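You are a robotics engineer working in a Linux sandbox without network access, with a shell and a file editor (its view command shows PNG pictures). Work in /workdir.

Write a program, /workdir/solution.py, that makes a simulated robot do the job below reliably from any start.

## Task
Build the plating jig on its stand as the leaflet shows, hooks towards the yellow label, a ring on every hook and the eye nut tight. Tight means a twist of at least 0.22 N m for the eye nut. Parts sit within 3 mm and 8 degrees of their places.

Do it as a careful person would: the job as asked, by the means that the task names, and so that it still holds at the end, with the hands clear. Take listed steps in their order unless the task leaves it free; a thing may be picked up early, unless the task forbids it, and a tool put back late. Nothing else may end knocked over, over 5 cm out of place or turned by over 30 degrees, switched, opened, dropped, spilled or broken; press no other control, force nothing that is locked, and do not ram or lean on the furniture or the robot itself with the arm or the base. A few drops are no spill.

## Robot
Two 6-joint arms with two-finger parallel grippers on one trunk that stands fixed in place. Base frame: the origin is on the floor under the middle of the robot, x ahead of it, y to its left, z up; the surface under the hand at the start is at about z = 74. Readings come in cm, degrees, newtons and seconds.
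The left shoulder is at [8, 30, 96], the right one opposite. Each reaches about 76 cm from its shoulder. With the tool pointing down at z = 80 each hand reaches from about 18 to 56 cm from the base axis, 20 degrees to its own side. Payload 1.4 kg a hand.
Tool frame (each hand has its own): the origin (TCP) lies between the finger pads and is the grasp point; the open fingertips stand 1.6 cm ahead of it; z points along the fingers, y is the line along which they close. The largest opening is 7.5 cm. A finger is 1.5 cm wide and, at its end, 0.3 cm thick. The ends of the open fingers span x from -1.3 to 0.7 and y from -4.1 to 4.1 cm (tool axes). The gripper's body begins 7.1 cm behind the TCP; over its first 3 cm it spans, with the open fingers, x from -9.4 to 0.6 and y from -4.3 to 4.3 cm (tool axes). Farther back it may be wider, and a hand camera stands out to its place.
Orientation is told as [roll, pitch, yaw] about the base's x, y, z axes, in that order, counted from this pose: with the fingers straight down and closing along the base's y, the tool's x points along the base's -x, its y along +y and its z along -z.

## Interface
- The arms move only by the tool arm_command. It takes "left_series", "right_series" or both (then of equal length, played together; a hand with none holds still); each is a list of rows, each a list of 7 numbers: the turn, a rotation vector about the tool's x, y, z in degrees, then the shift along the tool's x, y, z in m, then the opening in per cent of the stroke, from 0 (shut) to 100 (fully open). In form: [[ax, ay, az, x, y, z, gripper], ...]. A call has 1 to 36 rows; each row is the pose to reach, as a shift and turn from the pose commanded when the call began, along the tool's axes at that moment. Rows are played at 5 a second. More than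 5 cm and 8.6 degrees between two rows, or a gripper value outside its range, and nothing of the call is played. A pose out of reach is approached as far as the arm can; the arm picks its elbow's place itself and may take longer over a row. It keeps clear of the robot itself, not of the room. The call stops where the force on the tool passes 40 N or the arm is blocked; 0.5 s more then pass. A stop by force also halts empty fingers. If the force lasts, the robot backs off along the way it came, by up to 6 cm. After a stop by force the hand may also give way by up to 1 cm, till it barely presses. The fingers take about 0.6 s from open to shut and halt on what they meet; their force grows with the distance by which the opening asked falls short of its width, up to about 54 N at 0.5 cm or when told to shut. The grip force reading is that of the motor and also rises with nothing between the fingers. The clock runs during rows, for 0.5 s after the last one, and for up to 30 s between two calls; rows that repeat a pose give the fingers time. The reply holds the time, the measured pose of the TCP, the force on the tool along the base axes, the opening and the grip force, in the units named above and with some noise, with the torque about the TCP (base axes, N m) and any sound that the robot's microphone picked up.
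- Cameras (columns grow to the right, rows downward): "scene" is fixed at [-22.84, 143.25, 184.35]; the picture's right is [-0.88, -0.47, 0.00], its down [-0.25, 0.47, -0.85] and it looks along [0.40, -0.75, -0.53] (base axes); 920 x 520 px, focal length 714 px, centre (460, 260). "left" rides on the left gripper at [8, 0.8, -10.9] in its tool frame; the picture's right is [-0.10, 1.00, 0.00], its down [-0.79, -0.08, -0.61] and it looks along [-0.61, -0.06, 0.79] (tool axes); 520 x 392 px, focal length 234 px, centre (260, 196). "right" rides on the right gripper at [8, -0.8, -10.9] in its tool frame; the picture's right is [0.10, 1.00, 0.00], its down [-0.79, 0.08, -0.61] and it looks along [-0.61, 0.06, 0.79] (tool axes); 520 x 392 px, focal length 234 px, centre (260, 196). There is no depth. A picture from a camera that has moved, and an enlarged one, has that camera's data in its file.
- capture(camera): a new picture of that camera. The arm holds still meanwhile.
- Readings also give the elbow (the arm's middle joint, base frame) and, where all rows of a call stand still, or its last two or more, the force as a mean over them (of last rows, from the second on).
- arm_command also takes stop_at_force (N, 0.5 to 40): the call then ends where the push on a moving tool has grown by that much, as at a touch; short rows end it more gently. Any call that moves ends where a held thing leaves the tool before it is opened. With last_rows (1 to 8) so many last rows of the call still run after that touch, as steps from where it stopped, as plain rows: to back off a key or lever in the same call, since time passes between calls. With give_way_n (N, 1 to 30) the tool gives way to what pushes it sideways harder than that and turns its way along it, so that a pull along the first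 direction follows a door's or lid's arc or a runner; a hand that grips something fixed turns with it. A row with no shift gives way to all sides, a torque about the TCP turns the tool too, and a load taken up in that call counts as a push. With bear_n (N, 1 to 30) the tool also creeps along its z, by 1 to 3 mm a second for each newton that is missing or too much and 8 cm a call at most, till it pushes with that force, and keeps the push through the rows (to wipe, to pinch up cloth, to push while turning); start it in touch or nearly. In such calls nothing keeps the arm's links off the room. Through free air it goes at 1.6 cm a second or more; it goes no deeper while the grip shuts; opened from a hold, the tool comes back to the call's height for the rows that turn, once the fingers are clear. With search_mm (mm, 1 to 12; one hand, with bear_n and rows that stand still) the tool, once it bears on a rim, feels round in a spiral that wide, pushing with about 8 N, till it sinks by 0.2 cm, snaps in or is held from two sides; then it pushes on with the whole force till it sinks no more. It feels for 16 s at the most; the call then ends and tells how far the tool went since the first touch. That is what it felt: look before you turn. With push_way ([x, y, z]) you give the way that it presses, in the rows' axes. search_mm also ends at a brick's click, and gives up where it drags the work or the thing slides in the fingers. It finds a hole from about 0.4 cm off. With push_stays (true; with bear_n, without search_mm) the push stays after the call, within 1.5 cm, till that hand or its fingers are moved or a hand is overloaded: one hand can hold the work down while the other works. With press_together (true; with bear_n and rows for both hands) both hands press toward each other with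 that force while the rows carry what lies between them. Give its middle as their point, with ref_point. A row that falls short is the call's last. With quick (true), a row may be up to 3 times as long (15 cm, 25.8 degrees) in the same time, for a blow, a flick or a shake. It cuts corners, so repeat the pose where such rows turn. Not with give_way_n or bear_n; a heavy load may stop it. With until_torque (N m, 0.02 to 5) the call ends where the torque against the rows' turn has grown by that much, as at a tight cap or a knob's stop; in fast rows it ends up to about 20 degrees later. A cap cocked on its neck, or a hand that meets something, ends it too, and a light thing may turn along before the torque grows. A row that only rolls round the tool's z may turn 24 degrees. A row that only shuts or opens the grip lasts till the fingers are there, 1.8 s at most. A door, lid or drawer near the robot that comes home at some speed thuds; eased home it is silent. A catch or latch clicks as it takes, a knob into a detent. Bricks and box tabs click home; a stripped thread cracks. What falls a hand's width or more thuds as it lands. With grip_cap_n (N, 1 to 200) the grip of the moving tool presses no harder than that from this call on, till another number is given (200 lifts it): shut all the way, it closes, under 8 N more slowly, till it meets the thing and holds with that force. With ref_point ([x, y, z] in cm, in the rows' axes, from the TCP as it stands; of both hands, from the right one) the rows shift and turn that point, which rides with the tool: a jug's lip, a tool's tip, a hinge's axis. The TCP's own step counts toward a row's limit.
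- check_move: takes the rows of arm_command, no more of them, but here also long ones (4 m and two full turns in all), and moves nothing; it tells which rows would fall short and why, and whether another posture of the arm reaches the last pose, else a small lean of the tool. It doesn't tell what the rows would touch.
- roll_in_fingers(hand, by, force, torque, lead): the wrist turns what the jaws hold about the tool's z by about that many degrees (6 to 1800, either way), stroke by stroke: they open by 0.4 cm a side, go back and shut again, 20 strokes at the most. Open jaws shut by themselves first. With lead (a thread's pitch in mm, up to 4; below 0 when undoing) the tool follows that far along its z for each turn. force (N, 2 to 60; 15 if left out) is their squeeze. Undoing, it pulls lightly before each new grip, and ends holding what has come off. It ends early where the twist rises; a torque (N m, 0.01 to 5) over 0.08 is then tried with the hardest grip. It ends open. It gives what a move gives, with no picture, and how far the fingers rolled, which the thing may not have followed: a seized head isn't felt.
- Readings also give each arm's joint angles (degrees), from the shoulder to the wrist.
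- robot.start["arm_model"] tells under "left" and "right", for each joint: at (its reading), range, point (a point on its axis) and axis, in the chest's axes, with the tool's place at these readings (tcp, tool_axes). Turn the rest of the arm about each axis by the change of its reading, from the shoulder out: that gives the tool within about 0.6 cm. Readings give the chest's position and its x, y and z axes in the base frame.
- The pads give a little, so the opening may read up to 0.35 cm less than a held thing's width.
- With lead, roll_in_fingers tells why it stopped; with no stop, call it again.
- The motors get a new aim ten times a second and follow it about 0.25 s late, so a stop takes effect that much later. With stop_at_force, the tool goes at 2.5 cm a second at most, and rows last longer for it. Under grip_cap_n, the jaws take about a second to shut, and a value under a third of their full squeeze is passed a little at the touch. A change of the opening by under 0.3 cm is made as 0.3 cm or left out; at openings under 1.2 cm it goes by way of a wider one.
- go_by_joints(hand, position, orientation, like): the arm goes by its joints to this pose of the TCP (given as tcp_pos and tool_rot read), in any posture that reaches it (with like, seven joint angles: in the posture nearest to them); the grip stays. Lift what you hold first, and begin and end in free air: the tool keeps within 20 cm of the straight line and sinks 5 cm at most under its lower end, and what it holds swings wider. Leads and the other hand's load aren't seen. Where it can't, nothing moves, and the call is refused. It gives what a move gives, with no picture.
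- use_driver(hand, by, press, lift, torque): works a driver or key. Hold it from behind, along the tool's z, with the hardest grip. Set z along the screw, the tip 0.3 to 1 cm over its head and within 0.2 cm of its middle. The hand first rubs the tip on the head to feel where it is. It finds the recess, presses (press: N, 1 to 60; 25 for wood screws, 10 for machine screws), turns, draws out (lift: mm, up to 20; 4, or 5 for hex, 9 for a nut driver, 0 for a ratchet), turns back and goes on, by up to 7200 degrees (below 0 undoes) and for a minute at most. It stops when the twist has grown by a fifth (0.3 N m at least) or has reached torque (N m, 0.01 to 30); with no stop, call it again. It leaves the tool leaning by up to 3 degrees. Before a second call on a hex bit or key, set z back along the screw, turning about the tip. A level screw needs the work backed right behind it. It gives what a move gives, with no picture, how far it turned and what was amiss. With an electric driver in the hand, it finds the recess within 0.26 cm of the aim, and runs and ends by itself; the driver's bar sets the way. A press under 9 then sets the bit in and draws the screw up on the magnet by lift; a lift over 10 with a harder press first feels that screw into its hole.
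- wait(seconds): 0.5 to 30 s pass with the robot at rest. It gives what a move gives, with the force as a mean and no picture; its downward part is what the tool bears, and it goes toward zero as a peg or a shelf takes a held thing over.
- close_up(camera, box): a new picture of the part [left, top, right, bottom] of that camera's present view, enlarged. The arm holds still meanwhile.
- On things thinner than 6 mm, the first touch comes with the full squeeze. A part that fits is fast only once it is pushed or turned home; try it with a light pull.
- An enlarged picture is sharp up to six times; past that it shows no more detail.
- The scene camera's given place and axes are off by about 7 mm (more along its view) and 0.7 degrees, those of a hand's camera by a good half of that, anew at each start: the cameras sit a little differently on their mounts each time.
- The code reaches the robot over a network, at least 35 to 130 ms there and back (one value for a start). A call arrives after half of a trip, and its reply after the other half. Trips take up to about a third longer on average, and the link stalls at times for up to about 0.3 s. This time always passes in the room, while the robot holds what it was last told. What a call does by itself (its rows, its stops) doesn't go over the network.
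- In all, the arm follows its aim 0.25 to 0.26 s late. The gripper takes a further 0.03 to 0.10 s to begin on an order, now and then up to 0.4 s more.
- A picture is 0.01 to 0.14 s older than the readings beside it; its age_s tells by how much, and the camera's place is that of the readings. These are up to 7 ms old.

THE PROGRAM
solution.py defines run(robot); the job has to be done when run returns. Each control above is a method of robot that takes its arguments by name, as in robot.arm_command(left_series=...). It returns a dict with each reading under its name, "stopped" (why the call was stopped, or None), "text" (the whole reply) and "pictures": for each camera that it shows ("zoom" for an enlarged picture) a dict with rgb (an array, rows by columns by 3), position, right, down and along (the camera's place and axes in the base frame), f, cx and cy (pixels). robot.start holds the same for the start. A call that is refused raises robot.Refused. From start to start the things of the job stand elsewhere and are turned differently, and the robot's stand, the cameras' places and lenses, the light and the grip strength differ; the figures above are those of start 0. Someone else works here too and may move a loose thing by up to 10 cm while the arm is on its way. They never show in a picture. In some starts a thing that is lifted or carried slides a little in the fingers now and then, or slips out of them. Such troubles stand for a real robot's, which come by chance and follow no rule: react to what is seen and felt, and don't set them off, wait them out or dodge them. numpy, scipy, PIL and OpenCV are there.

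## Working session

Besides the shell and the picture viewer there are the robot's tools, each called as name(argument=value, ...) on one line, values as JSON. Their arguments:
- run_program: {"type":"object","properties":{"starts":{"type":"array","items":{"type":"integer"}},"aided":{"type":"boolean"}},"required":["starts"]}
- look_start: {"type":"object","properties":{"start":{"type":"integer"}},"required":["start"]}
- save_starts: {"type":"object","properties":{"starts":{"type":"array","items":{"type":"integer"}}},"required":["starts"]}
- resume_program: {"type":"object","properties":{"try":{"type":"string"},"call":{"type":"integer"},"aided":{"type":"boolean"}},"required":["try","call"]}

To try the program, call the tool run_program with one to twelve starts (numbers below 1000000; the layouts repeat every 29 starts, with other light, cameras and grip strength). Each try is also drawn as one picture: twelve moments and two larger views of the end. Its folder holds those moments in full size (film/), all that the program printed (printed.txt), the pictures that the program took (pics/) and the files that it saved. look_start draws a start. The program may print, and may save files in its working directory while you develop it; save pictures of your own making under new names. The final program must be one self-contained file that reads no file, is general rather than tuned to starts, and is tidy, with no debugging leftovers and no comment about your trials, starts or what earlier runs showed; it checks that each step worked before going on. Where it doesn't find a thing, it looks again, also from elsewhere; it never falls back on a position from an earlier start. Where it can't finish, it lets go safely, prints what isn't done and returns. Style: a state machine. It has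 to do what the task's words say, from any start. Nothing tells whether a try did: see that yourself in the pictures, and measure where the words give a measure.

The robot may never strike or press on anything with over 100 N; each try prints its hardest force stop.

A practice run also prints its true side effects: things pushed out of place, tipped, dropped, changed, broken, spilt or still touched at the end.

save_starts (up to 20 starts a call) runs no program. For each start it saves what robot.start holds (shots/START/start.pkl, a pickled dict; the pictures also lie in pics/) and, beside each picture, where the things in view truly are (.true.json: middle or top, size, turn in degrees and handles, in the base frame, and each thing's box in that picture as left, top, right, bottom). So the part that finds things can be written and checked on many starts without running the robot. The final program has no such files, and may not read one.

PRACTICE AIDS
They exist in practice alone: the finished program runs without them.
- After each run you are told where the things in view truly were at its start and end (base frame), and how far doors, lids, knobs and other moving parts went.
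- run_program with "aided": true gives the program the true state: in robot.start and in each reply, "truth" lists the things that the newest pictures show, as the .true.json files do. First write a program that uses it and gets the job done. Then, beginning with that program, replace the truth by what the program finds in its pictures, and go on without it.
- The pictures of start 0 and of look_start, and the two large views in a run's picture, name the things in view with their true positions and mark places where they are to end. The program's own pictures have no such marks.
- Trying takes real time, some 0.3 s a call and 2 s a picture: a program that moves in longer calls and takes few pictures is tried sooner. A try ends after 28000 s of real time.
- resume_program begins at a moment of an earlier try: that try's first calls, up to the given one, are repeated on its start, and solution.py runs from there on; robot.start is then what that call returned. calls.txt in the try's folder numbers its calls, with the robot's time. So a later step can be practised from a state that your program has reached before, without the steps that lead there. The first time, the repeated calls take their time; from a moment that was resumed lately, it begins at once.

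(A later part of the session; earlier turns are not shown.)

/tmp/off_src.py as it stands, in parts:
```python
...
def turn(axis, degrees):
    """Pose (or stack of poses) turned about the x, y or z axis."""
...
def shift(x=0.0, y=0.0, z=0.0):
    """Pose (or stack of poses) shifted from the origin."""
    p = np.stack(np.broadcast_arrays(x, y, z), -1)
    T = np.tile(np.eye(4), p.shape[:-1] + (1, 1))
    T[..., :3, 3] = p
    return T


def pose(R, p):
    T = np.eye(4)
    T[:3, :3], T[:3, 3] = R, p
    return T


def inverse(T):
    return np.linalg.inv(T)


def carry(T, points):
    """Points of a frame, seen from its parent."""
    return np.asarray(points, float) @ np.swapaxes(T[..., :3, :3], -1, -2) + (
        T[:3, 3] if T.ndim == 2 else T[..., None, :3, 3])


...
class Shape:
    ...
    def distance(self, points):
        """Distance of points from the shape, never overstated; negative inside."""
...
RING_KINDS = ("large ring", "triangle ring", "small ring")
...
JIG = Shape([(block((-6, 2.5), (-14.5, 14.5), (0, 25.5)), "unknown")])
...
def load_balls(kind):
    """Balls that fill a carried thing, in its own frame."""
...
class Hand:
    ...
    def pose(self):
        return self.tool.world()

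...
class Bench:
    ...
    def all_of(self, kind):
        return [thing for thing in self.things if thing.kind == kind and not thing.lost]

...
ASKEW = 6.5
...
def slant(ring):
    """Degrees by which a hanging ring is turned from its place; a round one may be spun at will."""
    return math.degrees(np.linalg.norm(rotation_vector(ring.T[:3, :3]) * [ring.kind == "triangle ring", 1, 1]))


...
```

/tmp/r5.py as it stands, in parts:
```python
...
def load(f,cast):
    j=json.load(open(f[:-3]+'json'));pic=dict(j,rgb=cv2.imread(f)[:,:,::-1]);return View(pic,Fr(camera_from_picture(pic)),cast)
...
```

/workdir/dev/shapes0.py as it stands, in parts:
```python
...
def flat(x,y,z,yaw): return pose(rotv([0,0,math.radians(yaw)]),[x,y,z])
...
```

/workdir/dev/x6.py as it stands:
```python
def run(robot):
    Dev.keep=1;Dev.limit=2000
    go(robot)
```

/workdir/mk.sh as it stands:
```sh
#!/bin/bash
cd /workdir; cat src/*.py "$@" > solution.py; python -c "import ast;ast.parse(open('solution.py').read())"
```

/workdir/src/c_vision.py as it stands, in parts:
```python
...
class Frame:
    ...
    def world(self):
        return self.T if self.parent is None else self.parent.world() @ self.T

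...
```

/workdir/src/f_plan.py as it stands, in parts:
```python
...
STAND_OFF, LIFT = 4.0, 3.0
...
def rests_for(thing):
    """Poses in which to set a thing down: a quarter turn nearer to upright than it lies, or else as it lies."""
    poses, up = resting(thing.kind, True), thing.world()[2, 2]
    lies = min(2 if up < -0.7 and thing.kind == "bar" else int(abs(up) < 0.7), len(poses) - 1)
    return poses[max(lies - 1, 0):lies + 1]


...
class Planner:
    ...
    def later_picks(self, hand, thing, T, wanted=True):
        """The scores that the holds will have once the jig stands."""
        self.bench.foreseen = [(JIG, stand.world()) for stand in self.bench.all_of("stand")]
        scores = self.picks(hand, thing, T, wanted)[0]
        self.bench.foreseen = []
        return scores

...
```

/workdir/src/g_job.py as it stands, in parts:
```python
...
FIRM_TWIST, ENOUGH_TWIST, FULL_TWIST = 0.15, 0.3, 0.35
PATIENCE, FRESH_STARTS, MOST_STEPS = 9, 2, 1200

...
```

```bash
cd /workdir && cat src/f_plan.py
```

```text
# ---------------------------------------------------------------- grasps, places and plans

STAND_OFF, LIFT = 4.0, 3.0
WIDE_GAPE, NUT_PILOT = 5.4, 0.65
THREAD_LEAD, THREAD_TRAVEL = 0.16, 1120
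NUT_SEAT = STUD_FOOT + WASHER_HEIGHT
Hold = namedtuple("Hold", "pose width cost lifts shallow", defaults=(True, False))
Plan = namedtuple("Plan", "hand thing grasp hold berth")
Swing = namedtuple("Swing", "hand pitch middle half flat")


def hold(point, azimuth, pitch, spot, width, cost=0.0, lifts=True, roll=0.0):
    """A grasp, in the thing's frame, that brings a spot (x, z) of the tool to the point."""
    return Hold(shift(*point) @ pointing(azimuth, pitch, roll) @ shift(-spot[0], 0, -spot[1]), width, cost, lifts)


def low_tip(pitch):
    """The spot of the fingertip that comes nearest to the table."""
    return 0.6 * np.clip(pitch / 30, -0.9, 1), 1.6


def bar_holds():
    """By the hub from the hooks' side, to build with; by the hub otherwise, to turn; by an arm or hook, to drag."""
    holds = [hold((-0.55 * side, 0, 0.25 + 1.17 * math.sin(math.radians(pitch))), 90 - 90 * side, pitch,
                  (-0.55, 1.6), 2.8, 0.2) for side in (1, -1) for pitch in (30, 44, 47, 50, 53)]
    holds += [hold((-0.55, 0, 0.25), 0, pitch, (0.62, 1.6), 2.8, 3) for pitch in (90, 110, 130)]
    for azimuth in (90, -90):
        holds += [hold((0, 0, 0.3), azimuth, pitch, low_tip(pitch), 2.8) for pitch in (0, 15, 30, 45)]
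        holds += [hold((0, y, 0.3), azimuth, pitch, low_tip(pitch), 1.04, 0.5, False)
                  for y in (-9.5, -6.5, 6.5, 9.5) for pitch in (15, 30, 45)]
        holds += [hold((0, math.copysign(10, -azimuth), 0.3), azimuth + skew, pitch, low_tip(pitch), 1.04, cost, False)
                  for skew, pitch, cost in ((0, 50, 1), (14, 45, 3), (-14, 45, 3), (27, 42, 5), (-27, 42, 5))]
    holds += [each._replace(pose=shift(z=HUB_HEIGHT) @ turn("x", 180) @ each.pose) for each in holds if each.lifts]
    pinches = [(-2.6, 0.05, 35, 0, 1), (-2.6, 0.05, 50, 0, 1), (-3.1, 0.25, 52, 0, 2)]
    pinches += [(-2.9, 0.3, 55, sign * roll, roll / 8) for roll in (15, 25) for sign in (1, -1)]
    return holds + [hold((x, y, z), 0, pitch, low_tip(pitch), 0.56, cost, False, roll)
                    for y in HOOK_PLACES for x, z, pitch, roll, cost in pinches]


def nut_holds():
    """By the eye, flat or across; for a nut that has toppled, by the collar or with the fingertips across the eye."""
    holds = [hold((0, 0, EYE_CENTRE), azimuth, pitch, (0, 0.2), width, cost)
             for azimuth, width, cost in ((90, 0.7, 0), (0, 3.45, 1.5))
             for pitch in (-45, -35, -20, 0, 12, 25, 40, 48, 54, 57)]
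    holds += [hold((0, 0, 0.9), 90, pitch, (0, 1.1), 2.4, 2.5) for pitch in (52, 58, 64)]
    holds += [hold((0, 0, 0.6), 0, pitch, (0, 1.25), 2.4, 3) for pitch in (-60, -45, 76, 83, 90, 100, 115, 130, 145)]
    return holds + [hold((0.4, 0, EYE_CENTRE), 0, pitch, (-0.5, 1.6), 3.45, 4.5) for pitch in (56, 62, 70)]


def ring_holds(kind):
    """Pinches of the wire: skewed about it, leaning along it, and more or less deep between the fingers.

    A small ring is curved so much that it turns flat in a skewed pinch, which therefore costs more.
    """
    line, thickness, _ = SHAPES[kind].wire
    places = (-1.4, -0.7, 0, 0.7, 1.4) if kind == "triangle ring" else (0,)
    upright = itertools.product(places, range(-45, 46, 15), range(-60, 61, 20), (0.75, 1.0))
    skewed = itertools.product((0,), (-90, -75, -60, 60, 75, 90), (-45, -25, 0, 25, 45), (0.9, 1.35))
    holds = []
    for along, twist, lean, depth in itertools.chain(upright, skewed):
        T = (turn("x", 180) @ shift(0, along, -line[:, 2].min()) @ turn("y", twist) @ pointing(90, lean)
             @ shift(0.1, 0, -depth))
        fingers = hand_shape(2 * thickness + (0.6 if abs(twist) == 90 else 0.35))
        if fingers.distance(carry(inverse(T), line)).min() > thickness - 0.02:
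            cost = (twist / 60) ** 2 + (lean / 110) ** 2 + 1.2 * (depth - 0.75)
            cost += 2.0 * (kind == "small ring" and abs(twist) >= 45)
            holds.append(Hold(T, 2 * thickness, cost, shallow=depth > 1.2))
    return holds


HOLDS = {
    "tube": [hold((0, 0, z), 0, pitch, (0, 0.9), 2.8, pitch < 0)
             for pitch in (-35, 0, 25, 45, 52, 58, 64) for z in (1.0, 1.5)]
    + [hold((0, 0, 1.0), 0, pitch, (0, 0.9), 2.8, 2.0) for pitch in (-80, -65, -50, 72, 80, 90)],
    "bar": bar_holds(),
    "washer": [hold((0, 0, -WASHER_HEIGHT / 2), 0, pitch, low_tip(pitch), 2.8, abs(pitch) / 100)
               for pitch in (-30, 0, 20, 35, 42, 50, 55)],
    "nut": nut_holds(),
    **{kind: ring_holds(kind) for kind in RING_KINDS},
}


@lru_cache(maxsize=None)
def symmetries(kind):
    """Turns after which a thing looks the same."""
    if kind in RING_KINDS:
        spins, flip = turn("x", np.arange(0, 360, 120 if kind == "triangle ring" else 15)), turn("z", 180)
    elif kind in ("tube", "washer"):
        spins, flip = turn("z", np.arange(0, 360, 12)), turn("x", 180)
    else:
        return turn("z", [0, 180] if kind == "nut" else [0])
    return np.concatenate([spins, spins @ flip])


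class Berth:
    """A place for a thing on an anchor (None: the table), the poses that will do there, and the way in.

    The way is a list of moves of the goal in the anchor's frame, from the stand-off to where the hand lets go.
    A part that is lost within the catchment, along x and y, may have dropped into the berth.
    """

    catchment = (2.2, 3.5)

    def __init__(self, kind, anchor, rest, way, slack):
        self.kind, self.anchor, self.rest, self.way, self.slack = kind, anchor, rest, way, slack
        self.goals, self.costs, self.thing = rest @ symmetries(kind), 0.0, None

    def base(self):
        return np.eye(4) if self.anchor is None else self.anchor.world()

    def place(self):
        return self.base() @ self.rest


class PostBerth(Berth):
    """A place on the post, at a level above the table; entry is the rise at which the part clears the stud."""

    catchment = (10.0, 10.0)

    def __init__(self, kind, stand, level):
        self.entry = STUD_TOP - level
        way = shift(z=np.r_[self.entry + 1.8, np.linspace(self.entry, 0, int(self.entry / 5) + 2)])
        super().__init__(kind, stand, shift(z=level - SHAPES[kind].corners[0, 2]), way,
                         spread(0.05, 0.05, 0.1, 1.5, 1.5, 2.5))


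class NutBerth(PostBerth):
    """Where the nut starts on the thread: so that it comes tight with its eye about edge-on to the shoulder."""

    def __init__(self, stand, shoulder):
        super().__init__("nut", stand, STUD_TOP - NUT_PILOT)
        facing, offsets = azimuth_of(-carry(inverse(stand.world()), shoulder)), np.arange(-25, 26, 5)
        self.goals = self.rest @ turn("z", facing + THREAD_TRAVEL + 80 + np.r_[offsets, offsets + 180])
        self.costs, self.slack = np.tile(offsets / 20, 2) ** 2, spread(0.03, 0.03, 0.2, 0.7, 0.7, 15)


class HookBerth(Berth):
    """A ring's place on a hook; the ring may come in swung a little about the hook's dip.

    It is let go just above its place: the least pressure on a hook tilts the bar, which shakes as it falls back.
    """

    def __init__(self, kind, bar, place):
        line, thickness, _ = SHAPES[kind].wire
        drop, gap = (2.0, 0.55) if kind == "triangle ring" else (math.sqrt((line[0, 1] - thickness) ** 2 - 0.08), 0.3)
        way = shift([-3.3, -2.0, -1.1, 0, 0], 0, [drop + 0.72, drop + 0.72, drop + 0.68, drop + 0.1, gap])
        self.dip = shift(DIP_X, place, DIP_Z)
        swings = np.array([0, -7, 7, -14, 14] + [-21, -28, -35] * (kind == "small ring"))
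        super().__init__(kind, bar, self.dip @ shift(z=-drop), way, spread(0.25, 0.1, 0.08, 4, 3, 8))
        self.goals = ((self.dip @ turn("y", swings) @ shift(z=-drop))[:, None] @ symmetries(kind)).reshape(-1, 4, 4)
        self.costs = np.repeat(np.minimum((swings / 11) ** 2, 0.6 + np.abs(swings) / 14), len(symmetries(kind)))


def post_berths(stand, shoulder):
    """The places on the post, from the bottom up."""
    berths, level = [], PLATE_TOP
    for kind in ("tube", "bar") * 3 + ("washer",):
        berths.append(PostBerth(kind, stand, level))
        level += np.ptp(SHAPES[kind].corners[:, 2])
    return berths + [NutBerth(stand, shoulder)]


def table_berth(kind, rest, way=shift(z=[LIFT, 0.05])):
    return Berth(kind, None, rest, way, in_own_axes(ON_TABLE + LEVEL, pose(rest[:3, :3], (0, 0, 0))))


def rests_for(thing):
    """Poses in which to set a thing down: a quarter turn nearer to upright than it lies, or else as it lies."""
    poses, up = resting(thing.kind, True), thing.world()[2, 2]
    lies = min(2 if up < -0.7 and thing.kind == "bar" else int(abs(up) < 0.7), len(poses) - 1)
    return poses[max(lies - 1, 0):lies + 1]


def lift_for(thing):
    """How far a thing is raised once it is gripped."""
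    return {"hand": 0.0, "bar": 0.5}.get(thing.support(), LIFT)


class Planner:
    """Rates grasps by the joints' spare travel and the room round the hand; below zero means impossible.

    So that a step that failed is tried another way, a whim above zero rates the holds partly by chance, and postures
    in which an arm has failed twice are shunned.
    """

    def __init__(self, bench):
        self.bench, self.whim, self.failures = bench, 0.0, []

    def rate(self, hand, stages, costs, left_out=()):
        """Score of each candidate; a stage holds their tool poses and openings at one moment."""
        least_spare, least_room = (3, 0.2) if hand.load is None else (1, 0.05)
        alive, spare, joints = np.flatnonzero(np.isfinite(costs)), np.full(len(costs), 25.0), []
        failures = np.reshape([angles for each, angles in self.failures if each is hand], (-1, 6))
        for tools, _ in stages:
            joints.append(np.zeros((len(costs), 6)))
            joints[-1][alive], left = hand.solve(tools[alive])
            spare[alive] = np.minimum(spare[alive], left)
            alive = alive[(spare[alive] > least_spare) & ((cdist(joints[-1][alive], failures) < 15).sum(1) < 2)]
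        ease = 15 + 1.5 * np.sqrt(np.maximum(spare, 0) / 25) - costs
        ranked = alive[np.argsort(-ease[alive] + RANDOM.uniform(0, 1, len(alive)))]
        room, score = np.full(len(costs), 1.5), np.full(len(costs), -np.inf)
        for batch in range(1 + len(costs) // 5000):
            alive = ranked[700 * batch:700 * (batch + 1)] if np.isfinite(score).sum() < 40 else ranked[:0]
            for (_, openings), angles in zip(stages, joints):
                if len(alive):
                    found = self.bench.clearance(hand, angles[alive], openings[alive], left_out, alone=True)
                    room[alive] = np.minimum(room[alive], found)
                    alive = alive[room[alive] > least_room]
            score[alive] = ease[alive] + 1.2 * np.log(room[alive])
        return score

    def picks(self, hand, thing, T, wanted=True, dragging=False):
        """For each hold, the score of the best way to take the thing at T, and that grasp."""
        holds = HOLDS[thing.kind]
        grasps = symmetries(thing.kind) @ np.array([hold.pose for hold in holds])[:, None]
        tools = (shift(z=0.4 * thing.propped) @ T @ grasps).reshape(-1, 4, 4)
        apt = np.array([(hold.lifts or dragging) and (thing.parent is None or not hold.shallow) for hold in holds])
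        costs = [hold.cost for hold in holds] + RANDOM.uniform(0, self.whim, len(holds))
        costs, widths = (np.repeat(each, grasps.shape[1])
                         for each in (np.where(apt & wanted, costs, np.inf), [hold.width for hold in holds]))
        stages = [(tools @ shift(z=-STAND_OFF * share), widths + GAPE) for share in (0, 0.5, 1)]
        stages += [(tools, widths + 0.7), (shift(z=0 if dragging else lift_for(thing)) @ tools, widths)]
        score = self.rate(hand, stages, costs, [thing]).reshape(len(holds), -1)
        return score.max(1), grasps[np.arange(len(holds)), score.argmax(1)]

    def places(self, hand, berth, holds, wanted=True, left_out=()):
        """For each hold, the score of the best way into the berth, and that goal."""
        goals = (berth.goals @ np.array([hold.pose for hold in holds])[:, None]).reshape(-1, 4, 4)
        widths = np.repeat([hold.width for hold in holds], len(berth.goals))
        costs = np.where(wanted, np.zeros(len(holds)), np.inf)[:, None] + berth.costs + np.zeros(len(berth.goals))
        way = berth.base() @ berth.way
        last = way[-1] @ goals
        gripped = way if berth.kind in RING_KINDS else way[:-1]
        stages = [(last, widths + LET_GO)] + [(move @ goals, widths) for move in gripped[::-1]]
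        stages.append((last @ shift(z=-STAND_OFF), widths + LET_GO))
        score = self.rate(hand, stages, costs.ravel(), left_out).reshape(len(holds), -1)
        return score.max(1), berth.goals[score.argmax(1)]

    def deliver(self, hand, berths):
        """The best of the berths for what a hand holds, and the goal there; None if it can reach none."""
        held = [hand.hold._replace(pose=inverse(hand.load.T))]
        options = [(*self.places(hand, berth, held), berth) for berth in berths]
        options = [(score[0], berth, goals[0]) for score, goals, berth in options if score[0] > 0]
        return max(options, key=lambda option: option[0])[1:] if options else None

    def later_picks(self, hand, thing, T, wanted=True):
        """The scores that the holds will have once the jig stands."""
        self.bench.foreseen = [(JIG, stand.world()) for stand in self.bench.all_of("stand")]
        scores = self.picks(hand, thing, T, wanted)[0]
        self.bench.foreseen = []
        return scores

    def hemmed_in(self, thing):
        """Whether neither hand could lift the thing once the jig stands."""
        return not any(np.isfinite(self.later_picks(hand, thing, thing.world())).any() for hand in self.bench.hands)

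    def clearing_plans(self, parts):
        """Plans that take a part off another on which it has fallen."""
        def overlap(lifted, other):
            balls, T = load_balls(lifted.kind), inverse(other.world()) @ shift(z=[0.8, 1.6, 2.4]) @ lifted.world()
            return max((balls[:, 3] - other.shape.distance(points)).max() for points in carry(T, balls[:, :3]))

        for upper, lower in itertools.permutations([part for part in parts if part.parent is None], 2):
            if upper.tries["moved"] < 3 and overlap(lower, upper) > max(overlap(upper, lower), 0.3):
                yield self.move(upper, lambda spot: 1)

    def ring_plans(self, rings, berths):
        """Plans, best first and None where there is none, that take one of the rings to a hook or on its way."""
        yield self.direct(rings, berths)
        yield from (self.fetch(ring, berths[0]) for ring in rings)

    def stack_plans(self, parts, berths):
        """Plans, best first and None where there is none, that lead to a part in the first of the post's berths.

        Parts that the jig would hem in are used first, or are moved out, farthest first, before the next bar goes on.
        """
        kind, berth_for = berths[0].kind, {berth.kind: berth for berth in berths[::-1]}
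        hemmed = [part for part in parts if part.kind in berth_for and part.tries["moved"] < 5 and self.hemmed_in(part)]
        first = self.direct([part for part in hemmed if part.kind == kind], berths[:1])
        for part in hemmed[::-1] if kind == "bar" else []:
            if first is None or part is not first.thing:
                yield self.relay(part, berth_for[part.kind]) or self.bring_near(part)
        yield first
        parts = [part for part in parts if part.kind == kind]
        yield self.direct(parts, berths[:1])
        yield from (self.relay(part, berths[0]) for part in parts)
        yield from (self.bring_near(part) for part in parts)

    def direct(self, things, berths):
        """A plan that takes one of the things to one of the berths and leaves good plans for the other berths."""
        holds = HOLDS[berths[0].kind]
        scores, plans = np.full((len(berths), max(len(things), len(berths))), -100.0), {}
        for hand in self.bench.hands if things else []:
            picks = [self.picks(hand, thing, thing.world()) for thing in things]
            wanted = np.any([np.isfinite(score) for score, _ in picks], 0)
            for row, berth in enumerate(berths if wanted.any() else []):
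                placing = self.places(hand, berth, holds, wanted, things if len(things) == 1 else ())[0]
                for column, (picking, grasps) in enumerate(picks):
                    best = np.argmax(picking + placing)
                    if picking[best] + placing[best] > scores[row, column]:
                        scores[row, column] = picking[best] + placing[best]
                        plans[row, column] = Plan(hand, things[column], grasps[best], holds[best], berth)
        pairs = [pair for pair in zip(*linear_sum_assignment(-scores)) if pair in plans]
        return plans[max(pairs, key=scores.__getitem__)] if pairs else None

    def fetch(self, thing, berth):
        """A plan that takes the thing with the best hold there is, whether or not that suits the berth."""
        options = [(*self.picks(hand, thing, thing.world()), hand) for hand in self.bench.hands]
        score, grasps, hand = max(options, key=lambda option: option[0].max())
        best = score.argmax()
        return Plan(hand, thing, grasps[best], HOLDS[thing.kind][best], berth) if score[best] > 0 else None

    def handover(self, giver, berths):
        """Joint angles at which a hand best holds out its ring, and the plan of the hand that takes it."""
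        bench, ring, taker = self.bench, giver.load, giver.partner
        holds = HOLDS[ring.kind]
        ends = np.array([self.places(taker, berth, holds, left_out=[ring])[0] for berth in berths])
        lows, highs = (32, -10, TABLE + 12, -30, 20, -100), (48, 10, TABLE + 30, 100, 100, 100)
        x, y, z, inward, pitch, roll = RANDOM.uniform(lows, highs, (600, 6)).T
        joints, spare = giver.solve(shift(x, y, z) @ pointing(-giver.sign * inward, pitch, roll))
        joints = joints[spare > 12]
        joints, options = joints[bench.clearance(giver, joints, loaded=True, alone=True) > 2.5], []
        for count, angles in enumerate(joints[:40]):
            bench.giver = giver.parts(angles) + [(CAMERA, giver.frames(angles)[-1])]
            onward = ends.max(0) if count < 25 and np.isfinite(ends).any() else np.zeros(len(holds))
            picking, grasps = self.picks(taker, ring, giver.frames(angles)[-1] @ ring.T, np.isfinite(onward))
            best = np.argmax(picking + onward)
            plan = Plan(taker, ring, grasps[best], holds[best], berths[ends[:, best].argmax()])
            options += [(picking[best] + onward[best], angles, plan)] if picking[best] > 0 else []
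            if len(options) >= 6:
                break
        bench.giver = []
        return max(options, key=lambda option: option[0])[1:] if options else None

    def swing(self, nut, flat):
        """The best way to swing a hand round the nut's eye, or None.

        A wide swing allows a quarter turn from any start; a flat one is short and begins flat on the eye.
        """
        eye, half, options = carry(nut.world(), (0, 0, EYE_CENTRE)), 20 if flat else 50, []
        for hand in self.bench.hands:
            middles = (azimuth_of(nut.world()[:, 0]) + np.array([95, -85]) - half if flat else
                       azimuth_of(eye - hand.origin[:3, 3]) + np.arange(-20, 21, 10))
            pitches, middles = (grid.ravel() for grid in np.meshgrid(np.arange(25, 86, 5), middles))
            tools = [shift(*eye) @ pointing(middles + aside, pitches) for aside in (half, 0, -half)]
            stages = [(T, np.full(len(T), WIDE_GAPE)) for T in tools + [tools[0] @ shift(z=-STAND_OFF)] * flat]
            score = self.rate(hand, stages, np.abs(pitches - 55) / 50, [nut])
            options += [(score.max(), Swing(hand, pitches[score.argmax()], middles[score.argmax()], half, flat))]
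        score, swing = max(options, key=lambda option: option[0])
        return swing if score > 0 else None

    def free_spots(self, thing, count, rest):
        """Resting poses with room round them, where the parts were seen: so many near the thing, as many anywhere."""
        balls = load_balls(thing.kind)
        places = RANDOM.uniform([25, -35, -180], [65, 65, 180], (60 * count, 3))
        places = places[np.argsort(np.linalg.norm(places[:, :2] - thing.world()[:2, 3], axis=1)
                                   * RANDOM.uniform(0.3, 1, len(places)))]
        spots = shift(*places[:, :2].T, TABLE) @ turn("z", places[:, 2]) @ rest
        points = carry(spots, balls[:, :3])
        room = 4 - self.bench.beyond_edges(points)
        for shape, T in self.bench.solids(thing) + [(JIG, stand.world()) for stand in self.bench.all_of("stand")]:
            room = np.minimum(room, shape.distance(carry(inverse(T), points).reshape(-1, 3)).reshape(room.shape))
        spots = spots[(room - balls[:, 3]).min(1) > 3.0]
        return np.concatenate([spots[:count], RANDOM.permutation(spots[count:])[:count]])

    def aside(self, hand):
        """A berth on the table for what a hand holds: in a resting pose if that can be, else as it is held."""
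        thing, balls = hand.load, load_balls(hand.load.kind)
        tilted = pose(thing.world()[:3, :3], (0, 0, 0))
        as_held = shift(z=(balls[:, 3] - carry(tilted, balls[:, :3])[:, 2]).max()) @ tilted
        for rest in rests_for(thing) + [as_held]:
            for spot in self.free_spots(thing, 60, rest):
                berth = table_berth(thing.kind, spot)
                if self.deliver(hand, [berth]):
                    return berth
        return None

    def relay(self, thing, berth):
        """A plan that sets the thing down where a hand can then take it to the berth."""
        hands = self.bench.hands
        ends = [self.places(hand, berth, HOLDS[thing.kind], left_out=[thing])[0] for hand in hands]
        return self.move(thing, lambda spot: max((self.later_picks(hand, thing, spot, np.isfinite(end)) + end).max()
                                                 for hand, end in zip(hands, ends)))

    def bring_near(self, thing):
        """A plan that sets the thing down where clearly more holds reach it, or else drags it nearer."""
        def holds_at(T):
            return sum(np.isfinite(self.later_picks(hand, thing, T)).sum() for hand in self.bench.hands)

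        needed = holds_at(thing.world()) + 2
        return self.move(thing, lambda spot: holds_at(spot) - needed) or self.drag(thing)

    def move(self, thing, worth):
        """A plan that sets the thing down on a free spot whose worth is above zero."""
        holds, hands, options = HOLDS[thing.kind], self.bench.hands, []
        picks = [self.picks(hand, thing, thing.world()) for hand in hands]
        rests = rests_for(thing) if np.isfinite([score for score, _ in picks]).any() else []
        for spot in (spot for rest in rests for spot in self.free_spots(thing, 150, rest)):
            onward, stop = worth(spot), table_berth(thing.kind, spot)
            for hand, (picking, grasps) in zip(hands, picks) if onward > 0 else []:
                total = picking + self.places(hand, stop, holds, np.isfinite(picking), [thing])[0]
                best = total.argmax()
                if total[best] > 0:
                    options.append((onward + total[best], Plan(hand, thing, grasps[best], holds[best], stop)))
            if len(options) >= 6:
                break
        return max(options, key=lambda option: option[0])[1] if options else None

    def drag(self, thing):
        """A plan that pulls a far thing along the table towards the robot."""
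        holds, T, balls = HOLDS[thing.kind], thing.world(), load_balls(thing.kind)
        outside = self.bench.beyond_edges(carry(T, balls[:, :3])).max()
        for length, aside, hand in itertools.product((12, 7, 4), (0, 25, -25, 50, -50), self.bench.hands):
            picking, grasps = self.picks(hand, thing, T, dragging=True)
            pull = length * turn("z", azimuth_of(hand.origin[:3, 3] - T[:3, 3]) + aside)[:3, 0]
            stop = table_berth(thing.kind, shift(*pull) @ T, shift(*np.outer(-pull, [0.6, 0.3, 0])))
            swept = carry(stop.way @ stop.rest, balls[:, :3]).reshape(-1, 3)
            room = min(shape.distance(carry(inverse(place), swept)).min() for shape, place in self.bench.solids(thing))
            if room > 2 and self.bench.beyond_edges(swept).max() < max(outside, 1.0):
                total = picking + self.places(hand, stop, holds, np.isfinite(picking), [thing])[0]
                if total.max() > 0:
                    return Plan(hand, thing, grasps[total.argmax()], holds[total.argmax()]._replace(lifts=False), stop)
        return None
```

```bash
cd /workdir && sed -n 305,392p src/g_job.py; cat /tmp/hm.py; cat /tmp/dbg.py
```

```text
    def bring(self):
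        """Carries the part to where the way into a berth begins."""
        hand, thing, _, _, berth = self.plan
        berths = [each for each in self.next_berths() if each.kind == thing.kind and self.troubles < PATIENCE]
        found = self.planner.deliver(hand, [berth] if berth.anchor is None else berths)
        if found is None:
            return self.offer if thing.kind in RING_KINDS and berths else self.put_aside
        berth, self.goal = found
        self.plan = self.plan._replace(berth=berth)
        self.bench.make_room(hand, self.way_in()[:1])
        self.bench.travel(hand, self.way_in()[0])
        if berth.anchor is None:
            return self.set_down
        return self.hang if thing.kind in RING_KINDS else self.thread

    def watchers(self, points, azimuths, elevations, leeway):
        """The free hand, if it can be brought to see the points, if need be with some leeway, and the working one."""
        hand, thing, _, _, berth = self.plan
        for wider in (0, leeway):
            angles = elevations + wider * np.array([-0.3, 0.6]), azimuths + wider * np.array([-1, 1])
            if self.bench.go_and_see(hand.partner, points, (22, 36 + wider / 3), *angles, [berth.anchor, thing]):
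                return [hand.partner, hand]
        return [hand]

    def watch_stud(self):
        """Looks at the part over the stud; says whether it showed, and the stud or the washer on it."""
        hand, thing, _, _, berth = self.plan
        azimuths = np.sort(azimuth_of(hand.pose()[:, 2]) + hand.sign * np.array([50, 105]))
        points = carry(berth.base(), block((-0.7, 0.7), (-0.7, 0.7), (STUD_TOP - 2.5, STUD_TOP + 3)))
        washers = [each.thing for each in self.berths if each.kind == "washer" and each.thing is not None]
        seen = np.array([self.bench.look(each, [berth.anchor, *washers, thing], points)
                         for each in self.watchers(points, azimuths, (8, 35), 25)[::-1]], bool)
        return seen[:, :-1].any() and seen[:, -1].any()

    def thread(self):
        """Brings the part over the stud, then lowers it down the post."""
        hand, thing, _, _, berth = self.plan
        berth.anchor.stir(0.2)
        thing.stir(0.15)
        if not self.watch_stud():
            raise Trouble(f"the {thing.kind} does not show over the stud")
        tolerance = {"tube": 0.25, "bar": 0.15}.get(thing.kind, 0.08)
        for _ in range(3):
            T = self.on_post(berth.entry + 0.6)
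            hand.line(T, 0.15)
            hand.settle(T, (0, 0, 1.2), np.array([tolerance, tolerance, 0.45]))
            self.watch_stud()
            if np.linalg.norm(hand.miss(self.on_post(0))[:2]) < 1.5 * tolerance:
                break
        self.escape = [self.way_in()[0]]
        if thing.kind == "nut":
            berth.rest, self.wound, self.undoing, self.firm = self.goal, 0.0, False, False
            self.lower(-0.25, 0.08, 0.5)
            return self.release
        self.lower(berth.entry - 1.0, 0.08, 0.6)
        return self.slide

    def slide(self):
        """Takes the part past the post's shoulder and down to its berth."""
        hand, berth = self.plan.hand, self.plan.berth
        self.bench.make_room(hand, self.way_in())
        stages = [(berth.entry - 3.4, 0.12, 0.7)] * int(berth.entry > 3.5)
        stages += [(rise, 0.35, 1.5) for rise in berth.way[2:-1, 2, 3]] + [(0, 0.3, 0.4)]
        for stage in stages:
            if not self.lower(*stage):
                break
        return self.release

    def on_post(self, rise):
        """The tool's pose when the part is so high above its berth."""
        return self.plan.berth.base() @ shift(z=rise) @ self.goal @ inverse(self.plan.thing.T)

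    def lower(self, rise, pace, tolerance):
        """Lowers the part and says whether it got there; where it catches, stirs it with more and more pressure.

        A part that jams below the post's shoulder is held loosely, so that it can straighten itself.
        """
        hand, T = self.plan.hand, self.on_post(rise)
        hand.line(T, pace, free=False)
        if hand.miss(T)[2] > tolerance and self.past_shoulder():
            hand.grip(0, 2, LOOSE_SQUEEZE)
            hand.line(T, 0.1, free=False)
        for radius, press in ((0.15, 0.7), (0.25, 1.5), (0.35, 2.0), (0.2, 4.0)):
            if hand.miss(T)[2] > tolerance:
                hand.stir_round(T, radius, press)
        if hand.miss(T)[2] > tolerance and not self.past_shoulder():
            raise Trouble(f"the {self.plan.thing.kind} does not go down the post")
exec(open('/tmp/ld.py').read())
seen=set()
for run in sorted(glob.glob('/workdir/runs/02[479]_*')):
    run=run.split('/')[-1]
    if int(run[-3:])%29 in seen: continue
    seen.add(int(run[-3:])%29)
    b=ck(run,int(sorted(glob.glob(f'/workdir/runs/{run}/ck*'))[0][-8:-4]));st=b.bench.all_of('stand')[0].world();out=[]
    for t in b.loose(*STACK_KINDS):
        B=load_balls(t.kind);d=(JIG.distance(carry(inverse(st)@shift(z=LIFT)@t.world(),B[:,:3]))-B[:,3]).min()
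        if d<1.5: out.append(f'{t.kind} d{d:.1f} {(t.world()-st)[:2,3].round()} hem{int(b.planner.hemmed_in(t))}')
    print(int(run[-3:])%29,out,flush=True)
import sys;args=sys.argv[1:];sys.argv=['x'];__name__='m'
exec(open('/workdir/dev/mock.py').read())
_route=Route.find
def who(be,hand,q):
    fr=hand.frames(q);B=hand_balls(hand.sign);op=max(hand.width,hand.opening)
    if hand.load is not None:
        cb=load_balls(hand.load.kind);B=np.vstack([B,np.c_[carry(hand.load.T,cb[:,:3]),cb[:,3:]]])
    c=carry(fr[-1],B[:,:3])+op/2*B[:,5:]*fr[-1][:3,1]
    c=np.vstack([c]+[carry(fr[k],p[:,:3]) for k,p in ARM_BALLS.items()]);r=np.r_[B[:,3]+B[:,4],np.concatenate([p[:,3]+p[:,4] for p in ARM_BALLS.values()])]
    o=[]
    for n,s,T in [(t.kind,t.shape,t.world()) for t in be.things if t is not hand.load and not t.lost]+[('trunk',TRUNK,be.chest)]:
        d=s.distance(carry(inverse(T),c))-r;o.append((round(d.min(),1),n,int(d.argmin())))
    return sorted(o)[:2]
def route(me):
    t=time.process_time();r=_route(me);t=time.process_time()-t;self,hand,goal=me.bench,me.hand,me.ends[1]
    if r is not None and len(r)>1:
        w=np.vstack([hand.joints,r]);M.routes.append((len(r),round((np.abs(np.diff(w,axis=0))@me.sweep).sum()/(np.abs(w[0]-w[-1])@me.sweep),1),round(t,1)))
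        assert np.allclose(r[-1],goal)
    if r is None or t>3:
        print('   route',M.state,hand.side,hand.load and hand.load.kind,'FAIL'*(r is None),'%.0fs'%t,hand.joints,goal,self.clearance(hand,[hand.joints,goal],loaded=True),who(self,hand,hand.joints),who(self,hand,goal),flush=True)
        pickle.dump((hand.side,hand.joints,goal),open('/tmp/last_route.pkl','wb'))
    return r
Route.find=route;M.routes=[]
for a in args:
    l,_,seed=a.partition(':');l=int(l);M.t=M.pics=0;M.worst={};M.cpu={};M.seq=[]
    b=build(l,int(seed or l));print('---',l,stand_of(l));b.run()
    print(' '.join(M.seq),'| t',round(M.t),'pics',M.pics,M.worst,{k:round(v) for k,v in M.cpu.items() if v>3},flush=True)
    print(*[(a,float(b),c) for a,b,c in M.routes]);M.routes=[]
```

```bash
cd /workdir && cp -r src /tmp/src_029b && python - <<'E'
import sys
sys.path.insert(0,'/workdir/dev'); from ed import sub
sub('f_plan','''        """Whether neither hand could lift the thing once the jig stands."""
        return not any(np.isfinite(self.later_picks(hand, thing, thing.world())).any() for hand in self.bench.hands)
''','''        """Whether, once the jig stands, neither hand could lift the thing, or not without brushing the rings."""
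        balls, T, stand = load_balls(thing.kind), thing.world(), self.bench.all_of("stand")[0]
        lifted = carry(inverse(stand.world()) @ shift(z=LIFT) @ T, balls[:, :3])
        return ((JIG.distance(lifted) < balls[:, 3] - 0.5).any()
                or not any(np.isfinite(self.later_picks(hand, thing, T)).any() for hand in self.bench.hands))
''')
sub('f_plan','''        """A berth on the table for what a hand holds: in a resting pose if that can be, else as it is held."""
        thing, balls = hand.load, load_balls(hand.load.kind)
        tilted = pose(thing.world()[:3, :3], (0, 0, 0))
        as_held = shift(z=(balls[:, 3] - carry(tilted, balls[:, :3])[:, 2]).max()) @ tilted
        for rest in rests_for(thing) + [as_held]:
''','''        """A berth on the table for what a hand holds: in a resting pose if that can be, else as it is held.

        A ring on its edge would roll, so it is rather set down leaning, to fall flat.
        """
        thing, balls = hand.load, load_balls(hand.load.kind)
        tilts = list(turn("y", [60, 35])) * (thing.kind in RING_KINDS) + [pose(thing.world()[:3, :3], (0, 0, 0))]
        tilted = [shift(z=(balls[:, 3] - carry(T, balls[:, :3])[:, 2]).max()) @ T for T in tilts]
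        for rest in rests_for(thing) + tilted:
''')
sub('g_job','''        """Looks once more at every ring, as later steps may have knocked one off."""''','''        """Looks once more at every ring, as later steps may have knocked one off or askew."""''')
sub('g_job','''                ring.sought = sought
        self.inspected = True
''','''                ring.sought = sought
            elif slant(ring) > ASKEW + 2:
                self.to_review.append(berth)
        self.inspected = True
''')
E
./mk.sh dev/hooks.py dev/x6.py; awk 'length>120{print FILENAME": "FNR}' src/*.py; head -30 dev/mock.py; grep -n "def resting" -A16 src/*.py
(for L in 2 11; do OMP_NUM_THREADS=1 N=1 timeout 110 python -u /tmp/dbg.py $L; done > /tmp/m1.txt 2>&1 &
for L in 9 28; do OMP_NUM_THREADS=1 N=1 timeout 110 python -u /tmp/dbg.py $L; done > /tmp/m2.txt 2>&1 ; wait); cut -c1-900 /tmp/m1.txt /tmp/m2.txt
```

```text
# offline dry run: ideal arms, no pictures.  usage: [F=failure rate] [V=1] python dev/mock.py layouts...
import sys,glob,pickle,time,os
src=''.join(open(f).read() for f in sorted(glob.glob('/workdir/src/*.py')))
open('/tmp/mock_src%d.py'%os.getpid(),'w').write(src)
exec(compile(src,'/tmp/mock_src%d.py'%os.getpid(),'exec'))
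np.set_printoptions(precision=1,suppress=True,linewidth=200)
REAL=pickle.load(open('/workdir/dev/real.pkl','rb'));LAY=pickle.load(open('/workdir/dev/lay.pkl','rb'));START=pickle.load(open('/workdir/shots/0/start.pkl','rb'))
V=int(os.environ.get('V',0));F=float(os.environ.get('F',0));NOISE=float(os.environ.get('N',0))
class R:
    start=START
    class Refused(Exception):pass
class M: t=0;pics=0;b=None;state='';worst={};rng=None
def play(self,aims,**o):
    aims=np.array(aims);M.t+=len(aims)/5+0.7
    b=M.b.bench;p=M.b.plan
    out=[p.thing] if p is not None and M.state not in('reach','bring') else []
    g=b.giver;near=M.state=='part_hands' or (M.state=='recover')
    c=b.clearance(self,aims,left_out=out,opening=self.width if self.opening==0 else self.opening,alone=near).min()
    if c<M.worst.get(M.state,(0.0,))[0]: M.worst[M.state]=(round(c,2),p and p.thing.kind[:2])
    self.aim=self.joints=self.reading=aims[-1].copy();self.linkage.read(self.joints)
    self.width=self.opening if self.opening>0 else p.hold.width
    tight=M.b.wound>1150
    self.reply={'stopped':None,'text':'',self.side+'_wrist_torque':[0,0,0.5 if tight else 0.1]}
    if self.load is not None and M.rng.random()<F/4: self.width=0;self.check_load()
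    return not(o.get('until_torque') and tight)
SOFTNESS[:]=0;Hand.play=play;Hand.learn_lag=lambda *a:None;Hand.anchor=lambda s:None
def look(self,hand,things,*a,**k):
    M.pics+=1
    for t in things:
        if NOISE and t.parent is hand.tool and M.state=='lift': t.T=nudge(NOISE*M.rng.normal(size=6)*([.15,.03,.15,.06,.06,.04] if t.kind in RING_KINDS else [.1,.02,.1,.01,.03,.01]))@t.T
src/e_bench.py:20:def resting(kind, fallen=False):
src/e_bench.py-21-    """Poses in which a kind of thing rests on a level at z = 0."""
src/e_bench.py-22-    flat = [shift(z=0.21) @ turn("y", 90)]
src/e_bench.py-23-    upright = {"tube": [shift(z=TUBE_LENGTH / 2)], "washer": [shift(z=WASHER_HEIGHT / 2)]}
src/e_bench.py-24-    toppled = {"tube": [shift(z=1.4) @ turn("x", 90)], "nut": [shift(z=1.2) @ turn("y", 101)],
src/e_bench.py-25-               "bar": [shift(z=1.4) @ turn("y", 90), shift(z=HUB_HEIGHT) @ turn("x", 180)]}
src/e_bench.py-26-    poses = flat if kind in RING_KINDS else upright.get(kind, [np.eye(4)])
src/e_bench.py-27-    return poses + toppled.get(kind, []) if fallen else poses
src/e_bench.py-28-
src/e_bench.py-29-
src/e_bench.py-30-def hook_evidence(view, T):
src/e_bench.py-31-    """How clearly bare metal shows where the hooks of a bar at T would be, and not beside them."""
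src/e_bench.py-32-    points = np.array([[(x, place + aside, z) for place in HOOK_PLACES for x, z in HOOK_PROFILE[1:4]]
src/e_bench.py-33-                       for aside in (0, -1.0, 1.0)])
src/e_bench.py-34-    metal = lookup(view.paint_map("steel", 1), view.project(carry(T, points)))
src/e_bench.py-35-    return np.mean(metal[0] - metal[1:].mean(0))
src/e_bench.py-36-
--- 2 [49.5 18.5]
The jig is built.
Ltu Lba Rla Lla Lla Rla Ltu Lba~ Lba Rtr Ltr Ltr =Rtr Rtr =Ltr Ltu Lba~ Lba Rsm Rsm Lsm Lsm Lwa Lnu <face_nut> <face_nut> <face_nut> <face_nut> | t 1164 pics 258 {'seat': (np.float64(-1.86), 'tr'), 'release': (np.float64(-2.46), 'tr'), 'review': (np.float64(-2.32), None)} {'choose': 38, 'reach': 6, 'bring': 11}
(2, 1.1, 0.3) (2, 1.3, 0.2) (2, 1.9, 0.1) (2, 1.5, 0.3) (2, 1.3, 0.2) (7, 1.8, 2.3) (3, 1.9, 0.4) (2, 1.1, 0.2) (4, 1.6, 0.6) (3, 1.3, 0.3) (3, 1.3, 0.3) (2, 1.9, 0.2) (3, 1.1, 0.4) (2, 1.3, 0.2) (2, 1.4, 0.2) (4, 1.7, 0.9) (3, 1.6, 0.9) (2, 1.3, 0.2) (2, 1.1, 0.2) (2, 1.3, 0.2) (3, 1.0, 0.3) (3, 1.1, 0.3) (2, 1.1, 0.2) (2, 1.0, 0.2) (3, 1.9, 0.7) (2, 1.2, 0.3) (2, 1.2, 0.3) (3, 1.4, 0.3) (2, 1.5, 0.2) (2, 1.3, 0.2) (2, 1.1, 0.2) (2, 1.3, 0.1) (2, 1.7, 0.3) (3, 1.0, 0.3) (4, 1.1, 1.0) (3, 1.1, 0.5) (2, 1.0, 0.4) (2, 1.1, 0.4) (4, 1.1, 0.8) (4, 1.6, 0.8) (3, 1.5, 0.7) (2, 1.1, 0.2) (2, 1.0, 0.2)
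--- 11 [49.5 13.5]
The jig is built.
Ltu Rnu~ Lba Lla Rla Rla Lla Ltu Lba~ Lba Rtr Ltr Rtr =Ltr Rtr Ltu Lba~ Lba Rsm Rsm Lsm Lsm Lwa Lnu <face_nut> <face_nut> <face_nut> <face_nut> | t 1153 pics 260 {'seat': (np.float64(-1.3), 'sm'), 'release': (np.float64(-1.32), 'sm'), 'review': (np.float64(-0.11), None), 'thread': (np.float64(-0.38), 'nu')} {'choose': 40, 'reach': 3, 'bring': 10}
(2, 1.2, 0.2) (2, 1.1, 0.2) (3, 1.2, 0.5) (2, 1.1, 0.2) (2, 1.8, 0.2) (2, 1.7, 0.3) (4, 1.5, 0.7) (2, 1.1, 0.2) (3, 2.2, 0.5) (2, 1.0, 0.2) (2, 1.5, 0.2) (2, 1.0, 0.2) (2, 1.1, 0.2) (3, 1.3, 0.3) (2, 1.2, 0.2) (3, 1.3, 0.4) (3, 1.1, 0.5) (2, 1.1, 0.3) (3, 1.2, 0.7) (2, 1.0, 0.3) (2, 1.2, 0.2) (2, 1.0, 0.2) (2, 1.5, 0.2) (2, 1.0, 0.2) (2, 1.2, 0.1) (4, 1.1, 0.6) (2, 1.2, 0.2) (2, 1.5, 0.3) (2, 1.0, 0.2) (2, 1.5, 0.3) (2, 1.1, 0.2) (3, 1.1, 0.8) (3, 1.5, 0.4) (3, 1.2, 0.4) (5, 1.3, 1.2) (3, 1.4, 0.3) (2, 1.2, 0.2)
--- 9 [49.5  8.5]
   route bring left triangle ring FAIL 2s [ 46.2  54.9  75.5  -1.   56.9 -28. ] [-13.9  42.5  86.9  71.9  41.4  64.8] [-0.1  2. ] [(np.float64(1.5), 'rack', 74), (np.float64(2.9), 'bar', 63)] [(np.float64(2.0), 'bar', 3), (np.float64(6.1), 'bar', 70)]
   route reach left None FAIL 1s [ 23.6 -40.2 130.9  34.   81.5 -10.4] [ 60.4  57.2  66.6  10.6  87.4 -23.1] [3. 3.] [(np.float64(8.9), 'trunk', 67), (np.float64(16.0), 'bar', 0)] [(np.float64(3.7), 'rack', 3), (np.float64(3.8), 'small ring', 1)]
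The jig is built.
Ltu Lba Rla Lla Rla Lla Ltu Lba Ltr Rtr Ltr Rtr Ltu Lba Rsm Rsm Rsm Lsm Lwa Lnu <face_nut> <face_nut> <face_nut> <face_nut> | t 1022 pics 239 {'seat': (np.float64(-0.39), 'la'), 'release': (np.float64(-0.15), 'la'), 'lift': (np.float64(-0.06), 'tr')} {'choose': 27, 'reach': 6, 'bring': 9}
(2, 1.1, 0.3) (2, 1.4, 0.2) (2, 2.9, 0.2) (2, 1.1, 0.2) (5, 1.2, 0.5) (2, 1.9, 0.2) (2, 1.0, 0.2) (3, 1.6, 0.7) (2, 1.0, 0.1) (2, 1.0, 0.4) (2, 1.8, 0.3) (2, 1.0, 0.2) (2, 1.0, 0.2) (2, 1.2, 0.1) (4, 1.3, 0.6) (2, 1.1, 0.2) (5, 1.3, 1.0) (4, 1.6, 0.8) (2, 1.2, 0.2) (2, 1.5, 0.2) (3, 1.2, 0.4) (3, 1.1, 0.6) (2, 1.3, 0.3) (2, 1.0, 0.1) (2, 1.4, 0.2) (3, 1.2, 0.3) (2, 1.1, 0.2) (2, 1.0, 0.2) (2, 1.3, 0.2) (2, 1.5, 0.2) (3, 1.4, 0.5) (4, 2.1, 1.0) (2, 1.0, 0.2) (2, 1.2, 0.4) (2, 1.2, 0.1) (2, 1.2, 0.4) (2, 1.2, 0.2) (2, 1.3, 0.2) (2, 1.6, 0.1) (2, 1.1, 0.2)
--- 28 [49.5 43.5]
The jig is built.
Ltu Lba> Lba~ Lba> Lwa~ Lba Lla Lla Lla Lla Ltu Lba Ltr Ltr Ltr Ltr Ltu Lba~ Lba Rsm Lsm Lsm Lsm Lwa Lnu <face_nut> <face_nut> <face_nut> <face_nut> | t 1198 pics 238 {'seat': (np.float64(-1.15), 'sm'), 'release': (np.float64(-1.26), 'sm')} {'choose': 38, 'reach': 6, 'bring': 11}
(2, 1.1, 0.4) (2, 1.3, 0.3) (2, 1.7, 0.2) (2, 1.5, 0.2) (3, 1.0, 0.3) (4, 1.9, 0.7) (2, 1.3, 0.2) (5, 1.1, 0.8) (2, 1.4, 0.2) (2, 1.5, 0.2) (2, 1.5, 0.2) (3, 1.5, 0.5) (2, 1.0, 0.2) (5, 2.0, 1.1) (4, 1.2, 0.7) (2, 1.1, 0.3) (2, 1.6, 0.2) (2, 1.0, 0.2) (3, 1.0, 0.5) (2, 1.3, 0.3) (2, 1.6, 0.2) (2, 1.0, 0.2) (3, 1.5, 0.6) (4, 1.3, 0.9) (2, 1.0, 0.2) (4, 1.2, 1.0) (2, 1.5, 0.2) (2, 1.1, 0.2) (2, 1.1, 0.3) (2, 1.2, 0.2) (2, 1.3, 0.2) (2, 1.3, 0.3) (2, 1.0, 0.2) (3, 1.3, 0.6) (2, 1.0, 0.3) (3, 1.0, 0.6) (2, 1.2, 0.2) (4, 1.3, 0.9) (2, 1.1, 0.2) (2, 1.7, 0.4) (3, 1.5, 0.4) (2, 1.1, 0.3) (2, 1.1, 0.2) (3, 1.4, 0.3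) (2, 1.0, 0.2)
```

```bash
cd /workdir && sed -i 's/PATIENCE, FRESH_STARTS, MOST_STEPS = 9, 2, 1200/PATIENCE, FRESH_STARTS, MOST_STEPS = 9, 2, 800/' src/g_job.py && ./mk.sh && cp -r src /tmp/src_030 && cp solution.py /tmp/sol_030.py && python -m pyflakes solution.py; wc -l solution.py; tail -5 solution.py; for r in runs/029_*; do grep -c "" $r/log.txt; done | head -3
```

```text
2848 solution.py
            print("The jig is built.")


def run(robot):
    Builder(robot).run()
1219
1335
1287
python3.13: No module named pyflakes
```

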